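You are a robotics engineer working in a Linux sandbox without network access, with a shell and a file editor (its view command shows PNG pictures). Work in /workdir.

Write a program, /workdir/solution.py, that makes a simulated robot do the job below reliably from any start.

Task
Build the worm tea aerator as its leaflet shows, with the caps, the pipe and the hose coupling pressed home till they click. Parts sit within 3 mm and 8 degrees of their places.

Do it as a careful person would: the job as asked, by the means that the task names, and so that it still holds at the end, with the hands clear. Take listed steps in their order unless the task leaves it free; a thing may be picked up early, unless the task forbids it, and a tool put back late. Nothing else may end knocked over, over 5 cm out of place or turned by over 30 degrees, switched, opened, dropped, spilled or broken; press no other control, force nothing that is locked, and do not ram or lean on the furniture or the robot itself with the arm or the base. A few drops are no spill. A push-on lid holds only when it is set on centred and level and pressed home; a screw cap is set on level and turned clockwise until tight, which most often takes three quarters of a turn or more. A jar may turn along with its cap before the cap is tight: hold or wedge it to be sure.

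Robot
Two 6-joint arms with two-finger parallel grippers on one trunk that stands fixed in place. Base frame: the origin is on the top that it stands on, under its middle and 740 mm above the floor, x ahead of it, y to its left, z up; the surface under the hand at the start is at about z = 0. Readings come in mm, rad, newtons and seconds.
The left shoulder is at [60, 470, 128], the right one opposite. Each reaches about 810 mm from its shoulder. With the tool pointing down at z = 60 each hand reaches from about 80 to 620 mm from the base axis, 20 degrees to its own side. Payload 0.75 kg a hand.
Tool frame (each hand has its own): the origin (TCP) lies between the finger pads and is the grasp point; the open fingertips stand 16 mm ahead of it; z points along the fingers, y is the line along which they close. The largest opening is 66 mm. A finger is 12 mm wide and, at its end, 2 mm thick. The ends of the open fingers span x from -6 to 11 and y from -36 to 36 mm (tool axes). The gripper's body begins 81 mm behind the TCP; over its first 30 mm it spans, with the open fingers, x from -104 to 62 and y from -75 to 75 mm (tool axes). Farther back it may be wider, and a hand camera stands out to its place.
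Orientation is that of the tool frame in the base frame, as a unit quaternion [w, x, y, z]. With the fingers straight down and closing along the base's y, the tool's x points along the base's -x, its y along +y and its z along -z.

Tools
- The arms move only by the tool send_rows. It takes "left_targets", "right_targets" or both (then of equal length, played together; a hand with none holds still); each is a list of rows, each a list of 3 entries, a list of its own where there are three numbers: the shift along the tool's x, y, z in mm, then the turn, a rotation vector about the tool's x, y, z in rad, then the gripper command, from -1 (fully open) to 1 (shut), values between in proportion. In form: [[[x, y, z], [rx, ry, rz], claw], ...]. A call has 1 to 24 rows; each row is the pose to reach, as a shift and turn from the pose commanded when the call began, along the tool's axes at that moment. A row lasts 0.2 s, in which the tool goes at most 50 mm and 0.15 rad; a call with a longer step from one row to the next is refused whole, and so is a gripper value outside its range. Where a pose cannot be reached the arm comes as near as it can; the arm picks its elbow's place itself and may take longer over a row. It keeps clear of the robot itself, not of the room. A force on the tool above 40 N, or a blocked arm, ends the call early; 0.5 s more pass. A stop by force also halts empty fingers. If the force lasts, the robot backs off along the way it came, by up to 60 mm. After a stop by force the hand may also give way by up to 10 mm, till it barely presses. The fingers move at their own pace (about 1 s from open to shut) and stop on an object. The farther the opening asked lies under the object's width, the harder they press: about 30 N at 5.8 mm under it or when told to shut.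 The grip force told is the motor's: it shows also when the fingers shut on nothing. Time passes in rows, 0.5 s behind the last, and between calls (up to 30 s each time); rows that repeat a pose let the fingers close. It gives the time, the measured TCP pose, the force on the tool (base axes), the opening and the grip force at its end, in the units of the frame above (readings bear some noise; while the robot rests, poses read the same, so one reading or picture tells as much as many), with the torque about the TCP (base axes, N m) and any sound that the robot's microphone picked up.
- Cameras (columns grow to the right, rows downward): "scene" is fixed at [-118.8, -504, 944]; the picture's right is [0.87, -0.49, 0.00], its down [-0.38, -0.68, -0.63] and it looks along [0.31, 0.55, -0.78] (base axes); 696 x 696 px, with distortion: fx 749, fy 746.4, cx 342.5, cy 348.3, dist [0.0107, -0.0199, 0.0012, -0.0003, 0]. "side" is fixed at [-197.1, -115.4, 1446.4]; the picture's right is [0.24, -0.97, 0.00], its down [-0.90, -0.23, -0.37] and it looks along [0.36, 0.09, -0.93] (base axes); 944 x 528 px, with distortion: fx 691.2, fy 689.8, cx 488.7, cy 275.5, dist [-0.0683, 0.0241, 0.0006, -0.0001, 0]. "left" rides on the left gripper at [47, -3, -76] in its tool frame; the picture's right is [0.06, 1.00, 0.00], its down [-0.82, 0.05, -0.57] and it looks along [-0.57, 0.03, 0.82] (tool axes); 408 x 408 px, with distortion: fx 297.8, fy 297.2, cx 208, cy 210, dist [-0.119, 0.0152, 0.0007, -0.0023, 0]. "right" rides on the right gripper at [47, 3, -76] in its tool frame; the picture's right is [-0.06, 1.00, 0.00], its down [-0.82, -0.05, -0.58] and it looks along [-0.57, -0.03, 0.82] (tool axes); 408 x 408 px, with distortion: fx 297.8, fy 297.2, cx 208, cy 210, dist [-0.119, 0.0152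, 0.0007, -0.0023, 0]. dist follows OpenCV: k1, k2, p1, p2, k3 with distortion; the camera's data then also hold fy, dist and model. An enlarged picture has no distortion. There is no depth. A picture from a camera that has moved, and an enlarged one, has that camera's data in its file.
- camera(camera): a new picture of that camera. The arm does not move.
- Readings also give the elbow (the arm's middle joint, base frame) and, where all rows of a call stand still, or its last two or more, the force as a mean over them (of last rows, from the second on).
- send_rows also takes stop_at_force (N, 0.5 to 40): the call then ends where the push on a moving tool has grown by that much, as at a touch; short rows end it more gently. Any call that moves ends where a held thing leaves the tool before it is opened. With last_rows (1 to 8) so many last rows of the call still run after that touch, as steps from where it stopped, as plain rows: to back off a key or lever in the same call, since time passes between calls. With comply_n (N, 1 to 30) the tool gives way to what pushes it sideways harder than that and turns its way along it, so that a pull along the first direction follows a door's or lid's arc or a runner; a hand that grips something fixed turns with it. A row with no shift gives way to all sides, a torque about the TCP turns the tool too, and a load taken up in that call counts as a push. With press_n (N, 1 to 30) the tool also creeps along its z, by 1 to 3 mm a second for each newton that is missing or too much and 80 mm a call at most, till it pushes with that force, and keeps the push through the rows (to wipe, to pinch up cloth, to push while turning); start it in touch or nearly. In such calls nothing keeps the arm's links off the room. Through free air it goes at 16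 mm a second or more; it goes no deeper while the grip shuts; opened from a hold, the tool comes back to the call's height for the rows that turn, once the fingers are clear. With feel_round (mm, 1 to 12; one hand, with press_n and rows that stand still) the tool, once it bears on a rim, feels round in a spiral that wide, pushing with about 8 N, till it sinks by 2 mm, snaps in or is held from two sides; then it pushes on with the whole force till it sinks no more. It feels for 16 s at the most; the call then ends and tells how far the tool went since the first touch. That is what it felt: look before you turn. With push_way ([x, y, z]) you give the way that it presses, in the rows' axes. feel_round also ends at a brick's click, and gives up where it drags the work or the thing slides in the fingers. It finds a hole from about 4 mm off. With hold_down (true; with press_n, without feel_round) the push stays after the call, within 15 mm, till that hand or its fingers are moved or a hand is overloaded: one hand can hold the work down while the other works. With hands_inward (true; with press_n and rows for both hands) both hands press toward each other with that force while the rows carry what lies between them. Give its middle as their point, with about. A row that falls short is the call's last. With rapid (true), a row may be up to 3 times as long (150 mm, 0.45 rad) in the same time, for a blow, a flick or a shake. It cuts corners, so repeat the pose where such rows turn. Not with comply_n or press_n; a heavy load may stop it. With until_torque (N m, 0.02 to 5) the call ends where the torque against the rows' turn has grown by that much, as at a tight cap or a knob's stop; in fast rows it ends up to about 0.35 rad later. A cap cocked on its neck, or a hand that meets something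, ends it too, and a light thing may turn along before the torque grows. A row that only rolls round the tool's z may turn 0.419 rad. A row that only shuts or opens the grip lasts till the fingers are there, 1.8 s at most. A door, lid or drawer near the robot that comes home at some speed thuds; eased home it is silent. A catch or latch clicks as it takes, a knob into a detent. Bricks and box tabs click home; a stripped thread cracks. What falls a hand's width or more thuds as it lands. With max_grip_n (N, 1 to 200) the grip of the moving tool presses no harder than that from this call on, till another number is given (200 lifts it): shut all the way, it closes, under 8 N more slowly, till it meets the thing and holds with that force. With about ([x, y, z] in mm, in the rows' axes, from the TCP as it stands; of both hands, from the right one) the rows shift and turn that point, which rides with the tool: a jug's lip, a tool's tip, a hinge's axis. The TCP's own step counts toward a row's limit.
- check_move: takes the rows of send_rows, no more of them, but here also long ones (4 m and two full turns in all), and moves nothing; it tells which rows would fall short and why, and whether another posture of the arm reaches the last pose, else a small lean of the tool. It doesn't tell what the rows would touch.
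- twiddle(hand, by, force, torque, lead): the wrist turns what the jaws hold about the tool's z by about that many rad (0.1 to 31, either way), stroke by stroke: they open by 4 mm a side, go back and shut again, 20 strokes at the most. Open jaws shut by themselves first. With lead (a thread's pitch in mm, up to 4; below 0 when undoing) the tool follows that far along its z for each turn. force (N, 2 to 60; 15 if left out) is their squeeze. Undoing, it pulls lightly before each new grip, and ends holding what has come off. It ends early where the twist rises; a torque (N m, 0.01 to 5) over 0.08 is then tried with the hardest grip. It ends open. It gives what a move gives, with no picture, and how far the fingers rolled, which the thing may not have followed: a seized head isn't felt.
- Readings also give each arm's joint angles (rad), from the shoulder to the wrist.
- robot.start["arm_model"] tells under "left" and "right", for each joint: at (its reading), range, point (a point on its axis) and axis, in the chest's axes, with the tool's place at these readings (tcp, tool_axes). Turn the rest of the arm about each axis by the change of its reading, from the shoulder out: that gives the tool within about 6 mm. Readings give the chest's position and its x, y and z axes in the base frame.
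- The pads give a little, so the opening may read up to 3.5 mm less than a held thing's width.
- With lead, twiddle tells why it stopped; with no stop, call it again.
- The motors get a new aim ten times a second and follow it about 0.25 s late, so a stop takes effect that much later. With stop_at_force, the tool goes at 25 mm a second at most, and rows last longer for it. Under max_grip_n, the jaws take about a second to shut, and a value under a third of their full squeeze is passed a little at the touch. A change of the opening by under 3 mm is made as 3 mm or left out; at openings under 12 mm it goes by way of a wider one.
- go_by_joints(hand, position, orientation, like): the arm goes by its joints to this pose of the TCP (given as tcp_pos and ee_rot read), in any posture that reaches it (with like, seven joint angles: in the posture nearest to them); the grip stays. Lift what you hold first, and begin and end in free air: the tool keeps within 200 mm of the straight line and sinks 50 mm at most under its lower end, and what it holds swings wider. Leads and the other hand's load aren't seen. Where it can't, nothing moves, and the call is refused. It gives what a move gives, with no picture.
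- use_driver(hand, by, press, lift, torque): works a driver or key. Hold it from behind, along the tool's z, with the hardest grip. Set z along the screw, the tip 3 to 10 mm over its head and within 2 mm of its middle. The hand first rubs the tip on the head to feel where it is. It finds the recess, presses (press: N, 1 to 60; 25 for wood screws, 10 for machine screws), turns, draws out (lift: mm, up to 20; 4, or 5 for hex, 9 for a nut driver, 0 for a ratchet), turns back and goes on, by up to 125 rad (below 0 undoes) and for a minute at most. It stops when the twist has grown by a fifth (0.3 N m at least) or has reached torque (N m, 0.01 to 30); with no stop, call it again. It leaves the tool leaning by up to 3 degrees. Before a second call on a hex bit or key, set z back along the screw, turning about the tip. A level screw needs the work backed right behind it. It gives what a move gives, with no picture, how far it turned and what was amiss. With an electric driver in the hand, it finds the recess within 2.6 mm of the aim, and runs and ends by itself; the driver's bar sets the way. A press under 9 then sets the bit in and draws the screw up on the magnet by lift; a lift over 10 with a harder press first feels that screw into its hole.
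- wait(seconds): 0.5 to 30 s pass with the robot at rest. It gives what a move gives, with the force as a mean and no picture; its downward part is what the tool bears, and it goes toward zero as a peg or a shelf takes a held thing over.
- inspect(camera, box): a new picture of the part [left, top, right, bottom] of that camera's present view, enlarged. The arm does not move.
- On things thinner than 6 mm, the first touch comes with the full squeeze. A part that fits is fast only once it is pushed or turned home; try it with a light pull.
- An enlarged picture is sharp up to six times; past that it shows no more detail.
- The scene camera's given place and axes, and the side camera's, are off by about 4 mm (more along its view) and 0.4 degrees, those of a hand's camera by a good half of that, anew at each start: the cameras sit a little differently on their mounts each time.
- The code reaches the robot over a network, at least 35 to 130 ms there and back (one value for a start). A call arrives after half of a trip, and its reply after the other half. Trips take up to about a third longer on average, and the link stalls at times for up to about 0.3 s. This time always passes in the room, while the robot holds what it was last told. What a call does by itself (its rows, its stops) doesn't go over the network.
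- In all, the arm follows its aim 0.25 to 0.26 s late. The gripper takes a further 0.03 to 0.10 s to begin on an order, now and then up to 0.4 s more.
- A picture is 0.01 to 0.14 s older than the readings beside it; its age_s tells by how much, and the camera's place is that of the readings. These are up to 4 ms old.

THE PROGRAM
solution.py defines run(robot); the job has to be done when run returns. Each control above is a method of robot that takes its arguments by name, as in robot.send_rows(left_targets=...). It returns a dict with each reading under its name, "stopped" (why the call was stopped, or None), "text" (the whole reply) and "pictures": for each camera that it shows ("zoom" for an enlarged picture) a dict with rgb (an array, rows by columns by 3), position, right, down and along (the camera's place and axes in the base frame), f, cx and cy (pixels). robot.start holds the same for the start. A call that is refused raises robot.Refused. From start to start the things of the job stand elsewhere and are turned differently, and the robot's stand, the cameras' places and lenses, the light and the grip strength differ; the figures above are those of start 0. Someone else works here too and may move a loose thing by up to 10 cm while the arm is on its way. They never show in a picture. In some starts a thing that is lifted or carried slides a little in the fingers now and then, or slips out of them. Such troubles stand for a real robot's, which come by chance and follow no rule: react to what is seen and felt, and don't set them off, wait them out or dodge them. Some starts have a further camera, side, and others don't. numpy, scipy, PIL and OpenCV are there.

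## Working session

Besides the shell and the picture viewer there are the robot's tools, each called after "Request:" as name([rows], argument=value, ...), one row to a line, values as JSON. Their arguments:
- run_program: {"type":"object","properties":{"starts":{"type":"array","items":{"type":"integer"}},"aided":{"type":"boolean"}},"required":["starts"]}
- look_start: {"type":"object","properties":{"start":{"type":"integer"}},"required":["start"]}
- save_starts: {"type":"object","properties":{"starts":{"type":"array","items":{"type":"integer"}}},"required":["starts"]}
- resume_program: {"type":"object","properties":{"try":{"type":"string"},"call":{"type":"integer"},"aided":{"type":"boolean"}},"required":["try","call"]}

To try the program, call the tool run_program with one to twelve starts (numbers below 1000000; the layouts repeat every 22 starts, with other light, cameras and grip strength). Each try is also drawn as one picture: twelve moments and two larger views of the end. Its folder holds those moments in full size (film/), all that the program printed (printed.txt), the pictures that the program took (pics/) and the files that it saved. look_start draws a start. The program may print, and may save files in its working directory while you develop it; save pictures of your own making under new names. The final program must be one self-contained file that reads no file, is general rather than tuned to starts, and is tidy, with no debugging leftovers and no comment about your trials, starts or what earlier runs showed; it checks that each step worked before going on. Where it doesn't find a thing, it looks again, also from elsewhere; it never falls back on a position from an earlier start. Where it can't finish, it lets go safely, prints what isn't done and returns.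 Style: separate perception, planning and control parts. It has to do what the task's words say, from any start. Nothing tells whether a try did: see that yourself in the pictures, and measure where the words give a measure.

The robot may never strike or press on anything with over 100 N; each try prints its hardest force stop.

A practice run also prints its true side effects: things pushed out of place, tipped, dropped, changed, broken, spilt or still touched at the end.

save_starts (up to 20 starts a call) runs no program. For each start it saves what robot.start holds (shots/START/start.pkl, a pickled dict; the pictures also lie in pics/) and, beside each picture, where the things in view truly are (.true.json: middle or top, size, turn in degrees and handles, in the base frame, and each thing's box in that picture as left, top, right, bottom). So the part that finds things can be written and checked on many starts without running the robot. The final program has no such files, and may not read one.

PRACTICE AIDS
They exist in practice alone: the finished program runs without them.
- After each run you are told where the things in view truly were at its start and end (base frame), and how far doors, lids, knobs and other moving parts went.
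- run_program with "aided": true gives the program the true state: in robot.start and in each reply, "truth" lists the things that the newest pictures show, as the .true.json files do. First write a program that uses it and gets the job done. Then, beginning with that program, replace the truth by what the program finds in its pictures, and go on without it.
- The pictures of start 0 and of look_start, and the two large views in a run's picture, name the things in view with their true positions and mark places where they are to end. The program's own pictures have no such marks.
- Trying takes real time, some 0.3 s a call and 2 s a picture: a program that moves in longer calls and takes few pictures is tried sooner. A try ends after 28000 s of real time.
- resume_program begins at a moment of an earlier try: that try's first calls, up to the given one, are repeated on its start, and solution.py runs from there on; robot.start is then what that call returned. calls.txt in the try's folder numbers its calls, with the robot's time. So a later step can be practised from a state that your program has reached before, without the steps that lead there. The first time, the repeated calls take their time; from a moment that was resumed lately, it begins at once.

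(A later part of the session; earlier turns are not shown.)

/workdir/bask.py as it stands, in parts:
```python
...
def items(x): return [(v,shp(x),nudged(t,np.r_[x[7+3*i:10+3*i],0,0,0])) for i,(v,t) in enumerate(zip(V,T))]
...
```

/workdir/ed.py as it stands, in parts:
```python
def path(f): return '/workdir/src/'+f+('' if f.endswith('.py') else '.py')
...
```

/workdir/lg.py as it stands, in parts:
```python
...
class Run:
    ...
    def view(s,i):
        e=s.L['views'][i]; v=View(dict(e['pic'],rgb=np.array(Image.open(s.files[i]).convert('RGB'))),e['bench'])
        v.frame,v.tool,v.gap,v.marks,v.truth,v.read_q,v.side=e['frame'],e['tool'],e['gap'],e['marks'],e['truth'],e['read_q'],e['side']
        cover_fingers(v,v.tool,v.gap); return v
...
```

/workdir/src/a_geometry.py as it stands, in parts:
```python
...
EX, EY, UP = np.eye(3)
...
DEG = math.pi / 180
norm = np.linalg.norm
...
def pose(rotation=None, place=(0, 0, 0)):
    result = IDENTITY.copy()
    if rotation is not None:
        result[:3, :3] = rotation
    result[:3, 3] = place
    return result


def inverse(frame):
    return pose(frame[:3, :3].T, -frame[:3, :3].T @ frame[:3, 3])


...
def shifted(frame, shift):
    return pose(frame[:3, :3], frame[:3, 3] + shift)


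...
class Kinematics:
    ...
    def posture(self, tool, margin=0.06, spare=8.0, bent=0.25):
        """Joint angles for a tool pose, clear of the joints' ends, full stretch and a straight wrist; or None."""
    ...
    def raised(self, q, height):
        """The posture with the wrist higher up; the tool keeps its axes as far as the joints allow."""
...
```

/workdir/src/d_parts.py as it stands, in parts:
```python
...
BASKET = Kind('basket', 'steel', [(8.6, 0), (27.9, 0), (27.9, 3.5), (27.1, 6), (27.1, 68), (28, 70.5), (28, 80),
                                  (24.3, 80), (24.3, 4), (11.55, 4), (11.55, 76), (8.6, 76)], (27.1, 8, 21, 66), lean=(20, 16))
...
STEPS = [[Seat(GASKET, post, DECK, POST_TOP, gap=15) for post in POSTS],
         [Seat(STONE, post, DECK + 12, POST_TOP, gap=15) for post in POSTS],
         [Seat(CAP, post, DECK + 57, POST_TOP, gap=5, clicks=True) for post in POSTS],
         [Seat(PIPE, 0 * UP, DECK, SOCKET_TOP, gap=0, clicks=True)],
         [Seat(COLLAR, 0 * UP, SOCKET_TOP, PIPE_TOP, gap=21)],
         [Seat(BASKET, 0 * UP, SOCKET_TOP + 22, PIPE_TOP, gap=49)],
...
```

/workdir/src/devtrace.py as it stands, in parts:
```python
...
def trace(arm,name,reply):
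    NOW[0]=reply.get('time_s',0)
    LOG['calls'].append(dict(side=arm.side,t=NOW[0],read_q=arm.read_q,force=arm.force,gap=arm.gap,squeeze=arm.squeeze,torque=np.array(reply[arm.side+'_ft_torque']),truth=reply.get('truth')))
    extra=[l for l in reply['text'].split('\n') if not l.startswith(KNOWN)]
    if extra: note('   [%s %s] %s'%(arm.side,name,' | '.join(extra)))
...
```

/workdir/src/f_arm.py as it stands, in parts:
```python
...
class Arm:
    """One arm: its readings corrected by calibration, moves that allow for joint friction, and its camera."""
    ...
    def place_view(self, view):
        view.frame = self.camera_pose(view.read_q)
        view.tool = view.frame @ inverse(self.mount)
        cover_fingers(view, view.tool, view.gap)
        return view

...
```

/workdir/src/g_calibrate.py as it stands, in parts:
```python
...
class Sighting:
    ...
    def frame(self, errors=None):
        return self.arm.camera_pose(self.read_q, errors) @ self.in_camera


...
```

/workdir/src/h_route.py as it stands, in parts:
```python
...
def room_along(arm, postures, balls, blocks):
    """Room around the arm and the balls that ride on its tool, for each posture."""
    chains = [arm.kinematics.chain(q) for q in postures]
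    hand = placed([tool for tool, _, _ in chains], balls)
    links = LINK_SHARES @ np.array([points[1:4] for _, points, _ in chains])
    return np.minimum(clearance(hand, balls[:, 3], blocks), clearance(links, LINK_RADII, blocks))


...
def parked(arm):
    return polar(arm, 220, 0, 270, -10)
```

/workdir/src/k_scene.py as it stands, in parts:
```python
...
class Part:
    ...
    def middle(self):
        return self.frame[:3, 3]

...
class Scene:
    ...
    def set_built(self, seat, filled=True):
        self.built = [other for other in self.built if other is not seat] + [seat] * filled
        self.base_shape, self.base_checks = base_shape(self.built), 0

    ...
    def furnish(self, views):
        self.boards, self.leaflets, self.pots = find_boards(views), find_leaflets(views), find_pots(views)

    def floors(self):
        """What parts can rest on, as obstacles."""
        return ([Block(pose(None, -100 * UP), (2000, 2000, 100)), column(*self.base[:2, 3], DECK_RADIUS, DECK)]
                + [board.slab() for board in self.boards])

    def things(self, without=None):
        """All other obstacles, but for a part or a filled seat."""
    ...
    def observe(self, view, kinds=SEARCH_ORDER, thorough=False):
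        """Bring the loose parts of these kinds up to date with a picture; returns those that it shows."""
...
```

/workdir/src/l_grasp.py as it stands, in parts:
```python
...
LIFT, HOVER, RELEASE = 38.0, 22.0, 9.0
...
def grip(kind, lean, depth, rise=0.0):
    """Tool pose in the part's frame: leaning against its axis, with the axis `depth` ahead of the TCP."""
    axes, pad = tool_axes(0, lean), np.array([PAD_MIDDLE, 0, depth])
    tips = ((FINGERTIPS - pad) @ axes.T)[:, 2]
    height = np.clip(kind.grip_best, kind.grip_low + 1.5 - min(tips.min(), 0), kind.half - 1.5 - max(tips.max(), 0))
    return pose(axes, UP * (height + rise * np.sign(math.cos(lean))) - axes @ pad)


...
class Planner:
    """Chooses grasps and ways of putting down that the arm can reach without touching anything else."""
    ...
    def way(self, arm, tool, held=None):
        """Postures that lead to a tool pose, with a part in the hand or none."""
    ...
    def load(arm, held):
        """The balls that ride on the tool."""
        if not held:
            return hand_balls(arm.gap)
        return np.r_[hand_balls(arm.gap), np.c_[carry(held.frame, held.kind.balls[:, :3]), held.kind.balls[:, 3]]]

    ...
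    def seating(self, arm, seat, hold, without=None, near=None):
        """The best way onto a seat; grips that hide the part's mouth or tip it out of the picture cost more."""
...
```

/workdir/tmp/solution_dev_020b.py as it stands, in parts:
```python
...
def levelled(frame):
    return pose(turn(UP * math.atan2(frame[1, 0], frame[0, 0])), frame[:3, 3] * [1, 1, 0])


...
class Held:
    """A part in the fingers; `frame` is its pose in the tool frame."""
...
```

View /workdir/tmp/m.png

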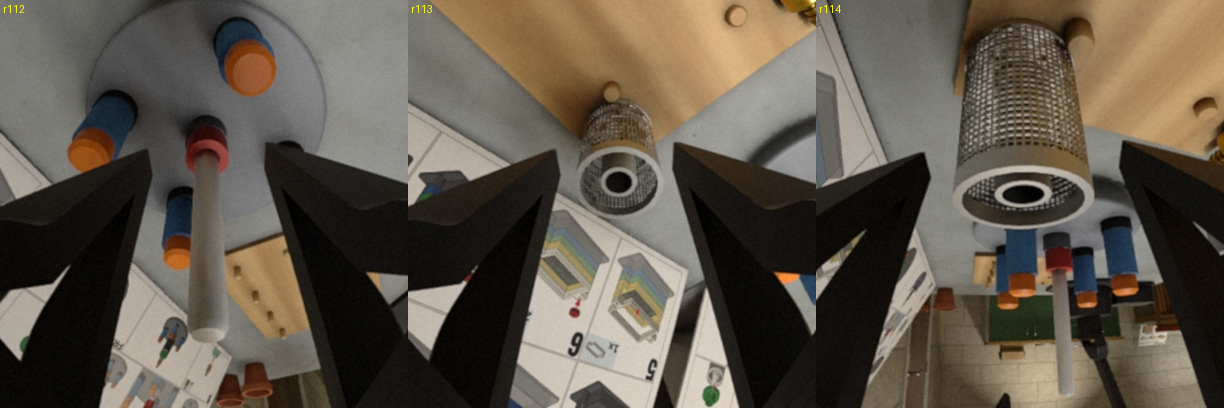

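```bash
cd /workdir && cat > tmp/replay.py <<'EOF'
import sys; sys.path.insert(0,'/workdir')
from lg import *
import f_arm, i_furniture
def rebuild(name):
    R=Run(name); L=R.L
    st=pickle.load(open('/workdir/shots/0/start.pkl','rb'))
    class Rb:
        start=st; Refused=ValueError; check_move=staticmethod(lambda **k:{"text":""})
    arms=[Arm(Rb,k) for k in('left','right')]
    for a in arms: a.errors,a.mount_error,a.told_mount=L['arms'][a.side]; a.read_q=a.kinematics.posture(parked(a))
    A={a.side:a for a in arms}
    n=int([l for l in open(R.dir+'/trace.txt') if ' survey ' in l][0].split()[2][1:])+1
    V=[R.view(i) for i in range(n)]
    for v in V: v.arm=A[v.side]; v.arm.place_view(v)
    V=[v for v in V if v.dist.any() and v.marks or v.dist.any() and v.tool[2,3]>240]
    sc=Scene(); sc.furnish(V)
    return R,sc,arms
EOF
cat > tmp/r48.py <<'EOF'
from replay import *
R,sc,arms=rebuild('021_start48'); L=R.L
sc.base=levelled([m for m in L['views'][112]['marks'] if m[0]=='base'][0][1])
for seats in STEPS[:5]:
    for s in seats: sc.set_built(s)
print('leaf',[(f[:3,3],math.atan2(f[1,0],f[0,0])/DEG) for f in sc.leaflets],'pots',sc.pots,'boards',[b.frame[:3,3] for b in sc.boards],sc.base[:3,3])
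arm=arms[1]; c=[c for c in L['calls'] if abs(c['t']-797.6)<.2][0]; arm.read_q=c['read_q']; arm.gap=c['gap']
P=Planner(sc,arms); held=Held(BASKET,inverse(grip(BASKET,30*DEG,9)))
seat=STEPS[5][0]; plan=P.seating(arm,seat,inverse(held.frame))
tool=shifted(plan.tool,UP*(seat.travel+HOVER)); goal=arm.kinematics.posture(tool,margin=0.03,spare=3.0,bent=0.15)
print('start',arm.q,arm.tool[:3,3],'goal',goal,tool[:3,3])
balls=P.load(arm,held); blocks=sc.floors()+P.things(arm)
print('ends',room_along(arm,[arm.q,goal],balls,blocks))
k=arm.kinematics
for h in (35,70,120,180,260):
    a=k.raised(arm.q,h); b=k.raised(goal,h)
    print(h,a,k.tool(a)[:3,3],room_along(arm,np.linspace(arm.q,a,10),balls,blocks).round(),'| goal',b,k.tool(b)[:3,3],room_along(arm,np.linspace(goal,b,10),balls,blocks).round())
for h,g in ((180,35),(260,35),(260,70),(260,0)):
    a=k.raised(arm.q,h); b=k.raised(goal,g)
    print(h,g,room_along(arm,np.linspace(a,b,20),balls,blocks).round())
EOF
cd tmp && python3 r48.py
```

```text
leaf [(array([ 446.14, -214.  ,    0.  ]), 0.5729386976834737), (array([447.94, 248.  ,   0.  ]), -1.8328395059420735)] pots [array([ 439., -509.,    0.]), array([ 514., -545.,    0.]), array([ 595., -509.,    0.]), array([514., 568.,   0.]), array([436., 532.,   0.]), array([586., 532.,   0.])] boards [array([263.75, 291.2 ,   0.  ]), array([ 268.85, -271.74,    0.  ])] [275.18  12.24   0.  ]
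start [ 0.52  0.17  1.98  0.64  0.93 -1.66] [ 351.17 -193.32   76.07] goal [ 1.15  0.23  1.31 -0.    1.08  0.  ] [274.05   9.71 243.29]
ends [25. 25.]
35 [ 0.52  0.11  1.92  0.6   1.02 -1.58] [ 351.17 -193.32  111.07] [25. 25. 25. 25. 25. 25. 25. 25. 25. 25.] | goal [ 1.15  0.24  1.18 -0.    1.2   0.  ] [274.05   9.71 278.29] [25. 25. 25. 25. 25. 25. 25. 25. 25. 25.]
70 [ 0.52  0.07  1.86  0.56  1.12 -1.51] [ 351.17 -193.32  146.07] [25. 25. 25. 25. 25. 25. 25. 25. 25. 25.] | goal [ 1.15  0.27  1.01 -0.    1.34  0.  ] [274.05   9.71 313.29] [25. 25. 25. 25. 25. 25. 25. 25. 25. 25.]
120 [ 0.52  0.02  1.74  0.53  1.26 -1.42] [ 351.17 -193.32  196.07] [25. 25. 25. 25. 25. 25. 25. 25. 25. 25.] | goal [ 1.15  0.38  0.66 -0.    1.58  0.  ] [274.05   9.71 363.29] [25. 25. 25. 25. 25. 25. 25. 25. 25. 25.]
180 [ 0.52  0.    1.56  0.5   1.43 -1.32] [ 351.17 -193.32  256.07] [25. 25. 25. 25. 25. 25. 25. 25. 25. 25.] | goal [ 1.15  0.32  0.64 -0.    1.66  0.  ] [262.62 -15.93 392.38] [25. 25. 25. 25. 25. 25. 25. 25. 25. 25.]
260 [ 0.52  0.05  1.24  0.5   1.67 -1.19] [ 351.17 -193.32  336.07] [25. 25. 25. 25. 25. 25. 25. 25. 25. 25.] | goal [ 1.15  0.24  0.64 -0.    1.73  0.  ] [248.33 -47.99 421.85] [25. 25. 25. 25. 25. 25. 25. 25. 25. 25.]
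180 35 [25. 25. 25. 25. 25. 25. 25. 25. 25. 25. 25. 25. 25. 25. 25. 25. 25. 25. 25. 25.]
260 35 [25. 25. 25. 25. 25. 25. 25. 25. 25. 25. 25. 25. 25. 25. 25. 25. 25. 25. 25. 25.]
260 70 [25. 25. 25. 25. 25. 25. 25. 25. 25. 25. 25. 25. 25. 25. 25. 25. 25. 25. 25. 25.]
260 0 [25. 25. 25. 25. 25. 25. 25. 25. 25. 25. 25. 25. 25. 25. 25. 25. 25. 25. 25. 25.]
```

```bash
cd /workdir/tmp && cat > r48b.py <<'EOF'
from replay import *
R=Run('021_start48'); L=R.L
for i,v in enumerate(L['views']):
    for m in v['marks']:
        if m[0]!='base' and norm((m[1][:3,3]-[351,-195,0])[:2])<90: print(i,m[0],m[1][:3,3].round(),m[1][:3,2],np.array(m[2:]))
EOF
python3 r48b.py
```

```text
0 basket [ 354. -196.   45.] [ 0.   -0.04  1.  ] [0.62 0.68 0.96 1.  ]
7 basket [ 354. -195.   48.] [ 0.   -0.01  1.  ] [0.67 0.6  0.97 1.  ]
14 basket [ 353. -194.   49.] [ 0. -0.  1.] [0.72 0.87 1.16 1.  ]
21 basket [ 351. -190.   60.] [0.01 0.08 1.  ] [0.82 0.56 1.1  0.25]
22 basket [ 351. -196.   51.] [0.05 0.04 1.  ] [0.84 0.76 1.23 1.  ]
23 basket [ 353. -194.   43.] [1.   0.05 0.05] [0.49 0.89 0.93 0.35]
24 basket [ 353. -194.   49.] [0. 0. 1.] [0.75 0.78 1.14 1.  ]
26 basket [ 353. -194.   51.] [-0.   -0.01  1.  ] [0.72 0.66 1.05 0.6 ]
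103 collar [ 333. -260.   21.] [ 0. -0.  1.] [0.9  0.86 1.33 1.  ]
104 basket [ 352. -194.   48.] [ 0. -0.  1.] [0.75 0.69 1.09 1.  ]
104 collar [ 333. -261.   20.] [-0.01  0.01  1.  ] [0.85 0.81 1.25 1.  ]
105 basket [ 350. -191.   47.] [0.01 0.04 1.  ] [0.75 0.66 1.08 1.  ]
105 collar [ 332. -259.   21.] [-0.02 -0.02  1.  ] [0.81 0.81 1.22 0.96]
106 basket [ 324. -208.   54.] [ 0.37  0.07 -0.92] [0.51 0.83 0.93 0.38]
107 basket [ 351. -195.   51.] [0.   0.01 1.  ] [0.73 0.63 1.04 1.  ]
107 collar [ 332. -261.   21.] [0.01 0.01 1.  ] [0.84 0.88 1.29 1.  ]
108 collar [ 332. -260.   22.] [-0. -0.  1.] [  0.83 133.  ]
113 basket [ 351. -196.   50.] [0.01 0.01 1.  ] [0.75 0.66 1.08 1.  ]
113 cap [ 351. -231.   20.] [-0.18 -0.3  -0.94] [0.3 0.8 0.7 0.7]
113 cap [ 355. -231.   16.] [-0.18 -0.3  -0.94] [0.29 0.86 0.73 0.73]
114 basket [ 351. -194.   50.] [0.   0.01 1.  ] [  0.7 348. ]
```

```bash
cd /workdir/tmp && cat >> r48.py <<'EOF'
print(P.way(arm,tool,held))
for i,v in enumerate(L['views']):
    for m in v['marks']:
        if i>95 and m[0] not in('base',) and not m[0].startswith('held') and len(m)==6 and m[4]>0.85 and m[5]>0.6: print(i,m[0],m[1][:3,3].round(),m[1][:3,2],np.array(m[2:]))
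EOF
python3 r48.py | tail -32; grep -n "board\|mount\|misses" ../runs/021_start48/trace.txt | cut -c1-200; tail -8 ../runs/021_start48/calls.txt | cut -c1-250
```

```text
leaf [(array([ 446.14, -214.  ,    0.  ]), 0.5729386976834737), (array([447.94, 248.  ,   0.  ]), -1.8328395059420735)] pots [array([ 439., -509.,    0.]), array([ 514., -545.,    0.]), array([ 595., -509.,    0.]), array([514., 568.,   0.]), array([436., 532.,   0.]), array([586., 532.,   0.])] boards [array([263.75, 291.2 ,   0.  ]), array([ 268.85, -271.74,    0.  ])] [275.18  12.24   0.  ]
start [ 0.52  0.17  1.98  0.64  0.93 -1.66] [ 351.17 -193.32   76.07] goal [ 1.15  0.23  1.31 -0.    1.08  0.  ] [274.05   9.71 243.29]
ends [25. 25.]
35 [ 0.52  0.11  1.92  0.6   1.02 -1.58] [ 351.17 -193.32  111.07] [25. 25. 25. 25. 25. 25. 25. 25. 25. 25.] | goal [ 1.15  0.24  1.18 -0.    1.2   0.  ] [274.05   9.71 278.29] [25. 25. 25. 25. 25. 25. 25. 25. 25. 25.]
70 [ 0.52  0.07  1.86  0.56  1.12 -1.51] [ 351.17 -193.32  146.07] [25. 25. 25. 25. 25. 25. 25. 25. 25. 25.] | goal [ 1.15  0.27  1.01 -0.    1.34  0.  ] [274.05   9.71 313.29] [25. 25. 25. 25. 25. 25. 25. 25. 25. 25.]
120 [ 0.52  0.02  1.74  0.53  1.26 -1.42] [ 351.17 -193.32  196.07] [25. 25. 25. 25. 25. 25. 25. 25. 25. 25.] | goal [ 1.15  0.38  0.66 -0.    1.58  0.  ] [274.05   9.71 363.29] [25. 25. 25. 25. 25. 25. 25. 25. 25. 25.]
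180 [ 0.52  0.    1.56  0.5   1.43 -1.32] [ 351.17 -193.32  256.07] [25. 25. 25. 25. 25. 25. 25. 25. 25. 25.] | goal [ 1.15  0.32  0.64 -0.    1.66  0.  ] [262.62 -15.93 392.38] [25. 25. 25. 25. 25. 25. 25. 25. 25. 25.]
260 [ 0.52  0.05  1.24  0.5   1.67 -1.19] [ 351.17 -193.32  336.07] [25. 25. 25. 25. 25. 25. 25. 25. 25. 25.] | goal [ 1.15  0.24  0.64 -0.    1.73  0.  ] [248.33 -47.99 421.85] [25. 25. 25. 25. 25. 25. 25. 25. 25. 25.]
180 35 [25. 25. 25. 25. 25. 25. 25. 25. 25. 25. 25. 25. 25. 25. 25. 25. 25. 25. 25. 25.]
260 35 [25. 25. 25. 25. 25. 25. 25. 25. 25. 25. 25. 25. 25. 25. 25. 25. 25. 25. 25. 25.]
260 70 [25. 25. 25. 25. 25. 25. 25. 25. 25. 25. 25. 25. 25. 25. 25. 25. 25. 25. 25. 25.]
260 0 [25. 25. 25. 25. 25. 25. 25. 25. 25. 25. 25. 25. 25. 25. 25. 25. 25. 25. 25. 25.]
[array([ 1.15,  0.27,  1.01, -0.  ,  1.34,  0.  ]), array([ 1.15,  0.23,  1.31, -0.  ,  1.08,  0.  ])]
96 collar [ 266. -327.   20.] [ 0.02 -0.    1.  ] [0.8  0.84 1.22 1.  ]
101 collar [ 267. -327.   21.] [0. 0. 1.] [0.83 0.88 1.27 1.  ]
103 collar [ 333. -260.   21.] [ 0. -0.  1.] [0.9  0.86 1.33 1.  ]
104 basket [ 352. -194.   48.] [ 0. -0.  1.] [0.75 0.69 1.09 1.  ]
104 collar [ 333. -261.   20.] [-0.01  0.01  1.  ] [0.85 0.81 1.25 1.  ]
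104 lid [ 152. -275.   19.] [-0.22  0.05  0.97] [0.73 0.95 1.2  1.  ]
105 basket [ 350. -191.   47.] [0.01 0.04 1.  ] [0.75 0.66 1.08 1.  ]
105 collar [ 332. -259.   21.] [-0.02 -0.02  1.  ] [0.81 0.81 1.22 0.96]
107 basket [ 351. -195.   51.] [0.   0.01 1.  ] [0.73 0.63 1.04 1.  ]
107 collar [ 332. -261.   21.] [0.01 0.01 1.  ] [0.84 0.88 1.29 1.  ]
113 basket [ 351. -196.   50.] [0.01 0.01 1.  ] [0.75 0.66 1.08 1.  ]
1:  16.0 c8 v0 mount 0.96 [ 4.45 -0.25 -1.48]
2:  61.5 c38 v14 mount 0.95 [ 1.34  0.48 -0.11]
3: 103.5 c66 v27 misses [0.14 0.31 0.34 0.35 0.39 0.44 0.5  0.54 0.56 0.65 0.79 0.93 0.94 1.05]
4: 103.5 c66 v27    board 0.86
5: 103.5 c66 v27    board 0.83
6: 103.5 c66 v27    board 0.86
7: 103.5 c66 v27    board 0.83
462 795.2 s send_rows
463 797.6 s send_rows
464 818.2 s send_rows
465 819.2 s send_rows
466 821.2 s send_rows
467 822.0 s go_by_joints
468 826.6 s send_rows
469 828.6 s send_rows
```

```bash
cd /workdir/tmp && cat > r48c.py <<'EOF'
from replay import *
R,sc,arms=rebuild('021_start48'); L=R.L; A={a.side:a for a in arms}
sc.base=levelled([m for m in L['views'][112]['marks'] if m[0]=='base'][0][1])
for seats in STEPS[:4]:
    for s in seats: sc.set_built(s)
sc.loose=[Part(BASKET,pose(None,(351,-195,49)),1.6)]
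for i in (103,104,105,106,107,113):
    v=R.view(i); v.arm=A[v.side]; del v.marks
    sc.observe(v); print(i,[(p.kind.name,p.middle.round()) for p in sc.loose])
EOF
python3 r48c.py
```

```text
103 [('basket', array([ 351., -195.,   49.])), ('collar', array([ 333., -260.,   21.]))]
104 [('basket', array([ 351., -195.,   49.])), ('collar', array([ 333., -260.,   21.])), ('basket', array([ 357., -191.,   44.])), ('lid', array([ 153., -271.,   12.]))]
105 [('basket', array([ 351., -195.,   49.])), ('collar', array([ 333., -260.,   21.])), ('basket', array([ 357., -191.,   44.])), ('lid', array([ 153., -271.,   12.]))]
106 [('basket', array([ 351., -195.,   49.])), ('collar', array([ 333., -260.,   21.])), ('basket', array([ 357., -191.,   44.])), ('lid', array([ 153., -271.,   12.]))]
107 [('basket', array([ 351., -196.,   51.])), ('collar', array([ 332., -261.,   21.])), ('basket', array([ 357., -191.,   44.])), ('lid', array([ 153., -271.,   12.]))]
113 [('basket', array([ 351., -196.,   51.])), ('basket', array([ 351., -196.,   51.])), ('lid', array([ 153., -271.,   12.]))]
```

```bash
cd /workdir && show(){ awk -v a=$2 -v b=$3 '$1>=a && $1<=b' runs/$1/trace.txt | grep -E "take|held|base|sunk|settled|seen|TROUBLE|seating|set down|done" | sed 's/  */ /g' | cut -c1-135; }; show 021_start63 105 260 | grep -v "settled\|seen" | head -90
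```

```text
 126.0 c69 v27 seating lean 30.08 drop 0.00 q [-0.95 0.7 1.22 -0. 0.7 0. ] cost 0.02
 130.9 c71 v28 held 0.91 111 [ 0.11 0.05 0.16 0.52 0.88 -0.28]
 130.9 c71 v28 base 0.94 136 [ 0.23 -0.46 -0.95 0.1 0.01 -0. ]
 135.3 c74 v29 held 0.94 111 [-0.01 0. 0.01 0.15 -0.02 -0.07]
 135.3 c74 v29 base 0.96 126 [-0.02 -0.15 -0.5 0.14 0.07 -0.01]
 139.4 c76 v29 sunk [ 0.57 -0.54 -4.3 ] force [-0.3 -0.7 1.7] sight [ 0.46 -0.67 -0.58]
 142.1 c78 v30 held 0.94 110 [ 0.2 0. -0.65 -0.26 4.68 0.18]
 142.1 c78 v30 base 0.96 142 [ 0.11 -0.46 -0.85 0.08 0.04 -0.02]
 145.2 c80 v31 held 0.94 110 [ 0.04 0.03 -0.04 -0.09 0.01 0.06]
 145.2 c80 v31 base 0.95 116 [ 0.57 -0.44 0.02 0.01 -0.03 0.01]
 154.7 c85 v31 sunk [ 0.87 -0.93 -2.42] force [ 0.9 -0.3 2.8] sight [ 0.49 -0.71 -0.51]
 156.7 c87 v32 held 0.93 111 [ 0.14 -0.03 -0.69 -0.29 6.42 0.24]
 156.7 c87 v32 TROUBLE Trouble the gasket has slid in the fingers
 156.7 c87 v32 seating lean 42.12 drop 13.69 q [-0.95 0.63 1.44 -0.01 0.33 0.01] cost 0.93
 158.6 c89 v33 held 0.89 111 [-0.04 -0.02 0.01 -0.02 -0.01 0.01]
 158.6 c89 v33 base 0.91 106 [-0.8 0.6 -0.65 0.04 0.11 -0. ]
 160.8 c91 v34 held 0.92 111 [-0.03 -0.03 -0.03 -0.03 -0.03 0.02]
 160.8 c91 v34 base 0.96 102 [ 0.25 -0.66 -0.03 -0.05 0.09 -0.02]
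 166.6 c94 v34 sunk [ 0.81 -0.41 -2.27] force [-3. 1.8 4.1] sight [ 0.51 -0.75 -0.42]
 169.2 c96 v35 held 0.94 111 [-0.05 -0. -0.21 0.06 4.13 -0.07]
 169.2 c96 v35 base 0.94 127 [ 0.13 -0.06 -0.84 0.05 0.15 0. ]
 182.1 c102 v35 sunk [ 0.59 -0.43 -2.09] force [ 0. -0.4 4.1] sight [ 0.53 -0.77 -0.35]
 184.7 c104 v36 held 0.88 110 [ 0.07 0.05 -0.42 0.05 4.46 -0.05]
 184.7 c104 v36 base 0.95 126 [-0.05 0.04 -0.8 0.08 0.1 0. ]
 198.1 c110 v36 sunk [ 1.17 -1.25 -1.66] force [-1.5 3.2 4.2] sight [ 0.55 -0.79 -0.28]
 200.1 c112 v37 held 0.81 111 [-0.06 -0.02 -0.57 0.13 5.63 -0.18]
 200.1 c112 v37 TROUBLE Trouble the gasket has slid in the fingers
 207.8 c115 v38 held 0.71 111 [ 0.19 -0.02 -0.41 0.07 -0.02 -0.1 ]
 212.2 c117 v38 set down [139.5 159.89 15.14] [ 0.25 -0.97 0. ] force [-0.5 2.5 -0.2]
 215.4 c119 v38 take gasket [329.67 263.53 15.01] [ 0.01 -0. 1. ] left lean 30.00 cost 0.60 
 235.1 c127 v40 seating lean 30.23 drop 0.00 q [-0.95 0.71 1.2 -0. 0.71 0. ] cost 0.03
 241.4 c130 v41 held 0.91 113 [-0.45 0.02 0.29 0.35 0.58 -0.19]
 241.4 c130 v41 base 0.95 139 [-0.15 0.97 -0.84 0.08 0.04 0. ]
 243.8 c132 v42 held 0.93 113 [ 0.02 -0. -0.03 0.1 0.05 -0.05]
 243.8 c132 v42 base 0.96 126 [-0.16 -0.01 -0.47 0.08 0.12 -0.01]
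 248.0 c134 v42 sunk [ 0.7 -0.52 -5.19] force [ 3.6 -4.8 3.9] sight [ 0.46 -0.66 -0.59]
 248.0 c135 v43 held 0.94 114 [-0.05 -0. 0.13 0.16 -0.02 -0.07]
 259.0 c141 v44 base 0.79 340 [-0.38 0.33 0.23 -0.16 0.06 -0.05]
 259.0 c141 v44 done gasket False 0.12
 259.0 c141 v44 take gasket [478.55 393.3 6.13] [ 0. -0. 1.] left lean 20.00 cost 0.23 
```

```bash
cd /workdir && cat > tmp/sk.py <<'EOF'
import sys,re,glob,numpy as np,collections
np.set_printoptions(precision=2,suppress=True,linewidth=170)
def nums(s): return [float(x) for x in re.findall(r'-?\d+\.?\d*(?:e-?\d+)?',s)]
KIND=sys.argv[1]
rows=[]
for f in sorted(sum([glob.glob('runs/%s_start*/trace.txt'%r) for r in sys.argv[2:]],[])):
    k=None; out=[]; cur=[]
    for l in open(f):
        w=l.split(); body=' '.join(w[3:]); n=nums(body)
        if w[3]=='take':
            if cur: out.append(' '.join(cur))
            k=w[4]; cur=[]; first=True
        if k!=KIND: continue
        if w[3]=='seating': lean=n[0]; q=n[2:8]
        if w[3]=='settled': st=np.array(n[:3])
        if w[3]=='sunk':
            o=np.array(n[:3]); s=np.array(n[6:8]); s/=np.linalg.norm(s); t=np.array([-s[1],s[0]])
            cur.append('%s%.0f(%.1f,%.1f)'%('' if o[2]<-4.5 else '*',-o[2],o[:2]@s,o[:2]@t))
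            if first: rows.append([o[2],o[:2]@s,o[:2]@t,st[:2]@s,st[:2]@t,lean,*q,n[8]]); first=False
    if cur: out.append(' '.join(cur))
    if any('*' in o for o in out): print(f[5:16],' | '.join(out))
r=np.array(rows); ok=r[:,0]<-4.5
print('ok',ok.sum(),r[ok].mean(0),r[ok].std(0)); print('bad',(~ok).sum(),r[~ok].mean(0),r[~ok].std(0))
EOF
python3 tmp/sk.py gasket 021 020 019 018 017 2>&1 | cut -c1-260; python3 tmp/sk.py stone 021 020 019 018 017 | cut -c1-260
```

```text
019_start57 *3(1.3,-0.2) *2(1.1,0.1) *0(3.6,0.2) 7(-1.2,0.1) | *3(1.2,0.1) *3(1.2,-0.3) *1(3.2,0.1) 9(-2.1,-0.6) | 7(0.8,1.0) | 8(0.1,0.5)
020_start32 6(0.8,0.3) *-0(1.0,0.2) *-1(2.3,-0.5) *-1(4.5,-1.8) 8(-2.4,0.2) | 8(1.3,0.7) | 8(1.6,0.5) | 7(0.2,0.7)
021_start45 *4(-0.1,-0.1) *-1(2.0,0.6) *-1(2.9,-0.2) *-0(-1.0,-0.4) *0(1.6,-0.1) *-1(2.2,0.1) *-1(3.6,-0.2) *1(-1.0,-0.2) *-1(4.7,-0.3) 6(-3.2,0.2) | 5(1.4,0.1) | 7(-0.2,-0.2) | 7(-0.1,-0.0)
021_start51 *3(2.2,-0.2) *1(2.6,-0.7) *-0(2.2,0.1) *1(0.7,0.1) *-1(3.5,0.8) 9(-2.2,-0.3) | 5(1.2,0.3) | 6(-0.9,-0.0) | 7(0.7,-0.6)
021_start56 *1(1.9,0.3) *4(0.5,-0.7) *-0(4.2,-0.8) 7(-1.5,-1.0) | 7(-0.1,-0.2) | 7(0.2,0.3) | 5(0.1,-0.1) 6(0.2,-0.5)
021_start59 6(0.4,-0.1) | *3(1.5,-0.2) *4(-0.0,0.2) 6(-0.2,0.1) | 10(-0.4,0.0) | 8(0.1,-0.4)
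021_start62 *2(1.0,-0.1) 6(-1.2,0.6) | 7(1.0,0.2) | 10(-0.3,-0.1) | 8(0.4,-0.2)
021_start63 *4(0.8,0.2) *2(1.3,0.2) *2(0.8,0.4) *2(0.7,0.2) *2(1.7,0.2) | 5(0.8,0.3) | 7(0.2,-0.2) | 10(-0.8,-0.1) | 8(0.1,-0.1)
ok 102 [-7.73  0.21  0.11 -0.17  0.01 17.68 -0.93  0.58  1.37 -0.02  0.89  0.02 -0.73] [1.34 0.56 0.33 0.46 0.41 8.58 0.47 0.16 0.26 0.13 0.18 0.19 0.1 ]
bad 8 [-2.89  1.21 -0.04 -0.06 -0.07 30.75 -1.03  0.73  1.17 -0.04  0.71  0.06 -0.56] [0.98 0.67 0.18 0.26 0.35 5.29 0.1  0.06 0.09 0.11 0.09 0.17 0.07]
019_start37 13(-0.9,0.5) | 8(0.5,0.1) | 9(-0.6,0.0) | *4(1.3,-1.0) 8(0.6,-0.6)
019_start41 *4(1.3,-0.0) 8(-0.5,0.3) | 9(0.3,-0.7) | 10(-0.9,0.3) | 8(-0.0,0.7)
020_start30 8(-1.2,-0.2) | 7(0.4,0.1) | *1(2.1,0.3) *4(-0.5,1.0) *0(3.7,0.8) 7(-1.1,0.0) | 8(-0.9,0.3)
021_start51 9(-0.1,0.1) | 7(-0.2,0.1) | 7(0.3,0.1) | *4(0.4,-0.5) 7(-0.4,-0.1)
021_start59 *1(1.9,-2.0) *0(1.4,-0.6) 9(-0.6,-0.1) | 8(1.4,0.6) | *3(0.5,0.3) 7(0.3,-0.3) | *4(0.8,0.2) *4(1.5,-0.1) *0(4.0,1.8) 8(-1.6,0.2)
021_start62 8(0.3,0.5) | 11(0.2,0.2) | *0(2.8,0.1) 7(0.2,0.1) | *4(0.0,0.1) 8(0.1,0.2)
021_start63 8(0.2,-0.6) | 8(0.1,-0.0) | 9(-0.1,0.6) | *4(0.5,-0.2) 8(-0.2,-0.5)
ok 98 [-8.03 -0.08  0.08 -0.08  0.01 23.04 -0.97  0.55  1.37 -0.03  0.88  0.05 -0.74] [ 1.22  0.54  0.35  0.38  0.35 13.43  0.37  0.17  0.31  0.44  0.22  0.6   0.14]
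bad 10 [-2.8   1.15 -0.27  0.14 -0.17 41.09 -1.07  0.51  1.57  0.04  0.65 -0.05 -0.53] [ 1.65  0.83  0.68  0.7   0.63 15.03  0.17  0.18  0.4   1.03  0.26  1.34  0.18]
```

```bash
cd /workdir && cat > tmp/sk2.py <<'EOF'
import sys,re,glob,numpy as np,collections
np.set_printoptions(precision=2,suppress=True,linewidth=170)
def nums(s): return [float(x) for x in re.findall(r'-?\d+\.?\d*(?:e-?\d+)?',s)]
D=collections.defaultdict(list)
for f in sorted(sum([glob.glob('runs/%s_start*/trace.txt'%r) for r in sys.argv[1:]],[])):
    k=None
    for l in open(f):
        w=l.split(); body=' '.join(w[3:]); n=nums(body)
        if w[3]=='take': k=w[4]; first=True
        if w[3]=='seating': lean=n[0]
        if w[3]=='settled': st=np.array(n[:3])
        if w[3]=='sunk' and first and len(n)>=9:
            o=np.array(n[:3]); s=np.array(n[6:8]); s/=np.linalg.norm(s); first=False
            D[k,int(np.digitize(lean,[5,15,25,34]))].append([lean,o[2]<-4.5,o[2],st[:2]@s,o[:2]@s])
for key,v in sorted(D.items()):
    v=np.array(v); ok=v[:,1]>0
    print(key,len(v),'lean %.0f ok %.2f depth %.1f | settled ok %.2f bad %s | sunk along ok %.2f sd %.2f'%(v[:,0].mean(),ok.mean(),v[ok,2].mean(),v[ok,3].mean(),v[~ok,3][:8],v[ok,4].mean(),v[ok,4].std()), 'corr(depth,settled) %.2f'%np.corrcoef(v[:,2],v[:,3])[0,1] if len(v)>8 else '')
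EOF
python3 tmp/sk2.py 021 020 019 018 017 016 2>/dev/null
```

```text
('basket', 2) 8 lean 20 ok 1.00 depth -7.5 | settled ok -0.04 bad [] | sunk along ok 0.38 sd 0.56 
('basket', 3) 22 lean 30 ok 0.95 depth -8.0 | settled ok -0.20 bad [-0.04] | sunk along ok 0.00 sd 0.51 corr(depth,settled) -0.21
('basket', 4) 7 lean 39 ok 1.00 depth -8.1 | settled ok -0.17 bad [] | sunk along ok -0.30 sd 0.40 
('cap', 0) 6 lean -20 ok 1.00 depth -7.9 | settled ok 0.32 bad [] | sunk along ok 0.17 sd 0.46 
('cap', 1) 53 lean 10 ok 1.00 depth -7.7 | settled ok -0.11 bad [] | sunk along ok 0.18 sd 0.38 corr(depth,settled) 0.14
('cap', 2) 44 lean 20 ok 0.98 depth -7.8 | settled ok -0.07 bad [-0.61] | sunk along ok -0.02 sd 0.37 corr(depth,settled) -0.08
('cap', 3) 26 lean 30 ok 1.00 depth -7.7 | settled ok 0.04 bad [] | sunk along ok -0.03 sd 0.53 corr(depth,settled) -0.13
('cap', 4) 15 lean 44 ok 0.80 depth -7.7 | settled ok 0.05 bad [0.02 0.   0.15] | sunk along ok -0.10 sd 0.42 corr(depth,settled) 0.11
('collar', 3) 37 lean 30 ok 1.00 depth -7.5 | settled ok -0.10 bad [] | sunk along ok 0.14 sd 0.50 corr(depth,settled) 0.19
('collar', 4) 2 lean 45 ok 1.00 depth -7.8 | settled ok 0.13 bad [] | sunk along ok 0.17 sd 0.26 
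('coupling', 3) 2 lean 30 ok 1.00 depth -6.5 | settled ok 0.19 bad [] | sunk along ok 0.07 sd 0.16 
('coupling', 4) 38 lean 46 ok 0.32 depth -5.3 | settled ok 0.08 bad [ 0.06  0.11  0.39 -0.08 -0.3   0.64 -0.26  0.46] | sunk along ok 0.62 sd 0.42 corr(depth,settled) 0.04
('gasket', 0) 2 lean -0 ok 1.00 depth -8.4 | settled ok 0.23 bad [] | sunk along ok 0.27 sd 0.57 
('gasket', 1) 64 lean 10 ok 0.98 depth -7.4 | settled ok -0.10 bad [-0.13] | sunk along ok 0.46 sd 0.64 corr(depth,settled) 0.09
('gasket', 2) 45 lean 20 ok 0.93 depth -7.3 | settled ok -0.18 bad [-0.2  -1.01  0.46] | sunk along ok 0.42 sd 0.52 corr(depth,settled) 0.11
('gasket', 3) 32 lean 30 ok 0.78 depth -8.0 | settled ok -0.12 bad [ 0.04  0.4  -0.42 -0.24  0.1  -0.12 -0.18] | sunk along ok 0.08 sd 0.73 corr(depth,settled) 0.15
('gasket', 4) 7 lean 41 ok 0.71 depth -8.0 | settled ok -0.01 bad [-0.2   0.12] | sunk along ok -0.01 sd 0.43 
('lid', 1) 4 lean 10 ok 1.00 depth -7.4 | settled ok 0.10 bad [] | sunk along ok 0.22 sd 0.49 
('lid', 2) 14 lean 20 ok 1.00 depth -7.4 | settled ok 0.02 bad [] | sunk along ok 0.25 sd 0.38 corr(depth,settled) -0.04
('lid', 3) 15 lean 30 ok 1.00 depth -7.5 | settled ok -0.21 bad [] | sunk along ok 0.16 sd 0.42 corr(depth,settled) -0.33
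('lid', 4) 4 lean 38 ok 1.00 depth -7.1 | settled ok 0.25 bad [] | sunk along ok 0.21 sd 0.26 
('pipe', 0) 2 lean -0 ok 1.00 depth -7.7 | settled ok -0.11 bad [] | sunk along ok 0.05 sd 0.16 
('pipe', 1) 20 lean 10 ok 1.00 depth -7.8 | settled ok -0.12 bad [] | sunk along ok -0.19 sd 0.86 corr(depth,settled) -0.11
('pipe', 2) 12 lean 20 ok 1.00 depth -7.5 | settled ok 0.02 bad [] | sunk along ok -0.15 sd 0.58 corr(depth,settled) -0.38
('pipe', 3) 6 lean 30 ok 1.00 depth -7.9 | settled ok -0.04 bad [] | sunk along ok -0.00 sd 0.68 
('stone', 1) 47 lean 10 ok 0.98 depth -7.7 | settled ok -0.01 bad [1.97] | sunk along ok 0.10 sd 0.39 corr(depth,settled) 0.51
('stone', 2) 39 lean 20 ok 0.97 depth -7.9 | settled ok -0.19 bad [0.22] | sunk along ok 0.10 sd 0.51 corr(depth,settled) 0.32
('stone', 3) 22 lean 30 ok 0.95 depth -8.0 | settled ok -0.08 bad [-0.38] | sunk along ok -0.17 sd 0.59 corr(depth,settled) -0.29
('stone', 4) 36 lean 46 ok 0.75 depth -8.5 | settled ok -0.05 bad [ 0.15 -0.    0.02  0.38  0.18  0.08 -0.93 -0.15] | sunk along ok -0.28 sd 0.62 corr(depth,settled) 0.07
```

```bash
cd /workdir && show(){ awk -v a=$2 -v b=$3 '$1>=a && $1<=b' runs/$1/trace.txt | grep -E "take|held|base|sunk|settled|seen|TROUBLE|seating|set down|done|down|gap|follow" | sed 's/  */ /g' | cut -c1-125; }; show 021_start50 835 935; python3 lg.py 021_start50 113 114 115 116
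```

```text
 836.5 c448 v109 down 13.52 [-0.27 0.44 15.94] force [-1.6 -1.5 0.8]
 844.7 c452 v110 base 0.64 550 [ 0.28 -0.13 0.98 0. 0.09 0. ]
 844.7 c452 v110 done collar False -0.02
 844.7 c452 v110 take basket [ 393.56 -219.85 53.7 ] [ 0. -0.01 1. ] right lean 30.00 cost 0.64 
 855.6 c456 v112 follow 0.66 0.60 0.66 378 [-0.55 0.94 0.5 ]
 862.1 c459 v112 gap 53.30 squeeze 31.20
 864.5 c460 v112 seating lean 30.03 drop 0.00 q [ 1.02 0.28 1.75 0. 0.59 -0. ] cost 0.28
 870.7 c463 v113 held 0.32 166 [-0.52 -0.55 5.21 -1.64 2.04 1.02]
 870.7 c463 v113 base 0.33 122 [-0.22 0.43 0. 0.01 0.06 -0.01]
 870.7 c463 v113 TROUBLE Lost the base is not where it was
 874.1 c465 v114 held 0.31 163 [-5. -0.33 -2.09 -0.19 1.08 0.12]
 874.1 c465 v114 seating lean 32.10 drop 0.00 q [ 1.03 0.26 1.79 -0.07 0.54 0.05] cost 0.46
 878.1 c467 v115 held 0.42 401 [17.21 0.56 23.36 0.57 -0.85 -0.36]
 878.1 c467 v115 TROUBLE Trouble the basket has slid in the fingers
 878.1 c467 v115 seating lean 31.24 drop 0.00 q [ 1.03 0.23 1.71 -0.04 0.65 0.03] cost 0.38
 881.2 c469 v116 held 0.59 389 [ 1.31 -0.01 -0.66 0.12 -2.98 -0.06]
 881.2 c469 v116 base 0.00 0 [0. 0. 0. 0. 0. 0.]
 888.1 c474 v117 held 0.58 389 [ 0.08 -0.09 -0.1 0.05 -0.01 -0.05]
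 888.1 c474 v117 base 0.49 3 [-0.08 0.17 0.02 -0.01 -0. -0. ]
 896.6 c479 v117 settled [-0.13 -1.56 3.06]
 899.6 c480 v117 sunk [-0.66 -0.35 -7.08] force [1.4 3.3 0.7] sight [ 0.34 0.49 -0.8 ]
 899.6 c481 v118 held 0.57 389 [-0.01 -0.04 0. 0.05 -0.04 -0.05]
 899.6 c481 v118 seen [-0.56 -0.36 -7.08]
 905.9 c483 v118 down 0.00 [-0.12 0.33 1.97] force [-3.5 -4. -1.6]
 914.3 c487 v119 base 0.57 533 [0.01 0.43 0.57 0.03 0.08 0.05]
 914.3 c487 v119 done basket False -0.38
 914.3 c487 v119 take lid [ 208.94 -325.58 17.16] [-0.27 -0.05 0.96] right lean 20.00 cost 0.64 
 928.2 c492 v121 follow 0.87 0.91 0.87 247 [-0.1 -2.17 1.48]
```

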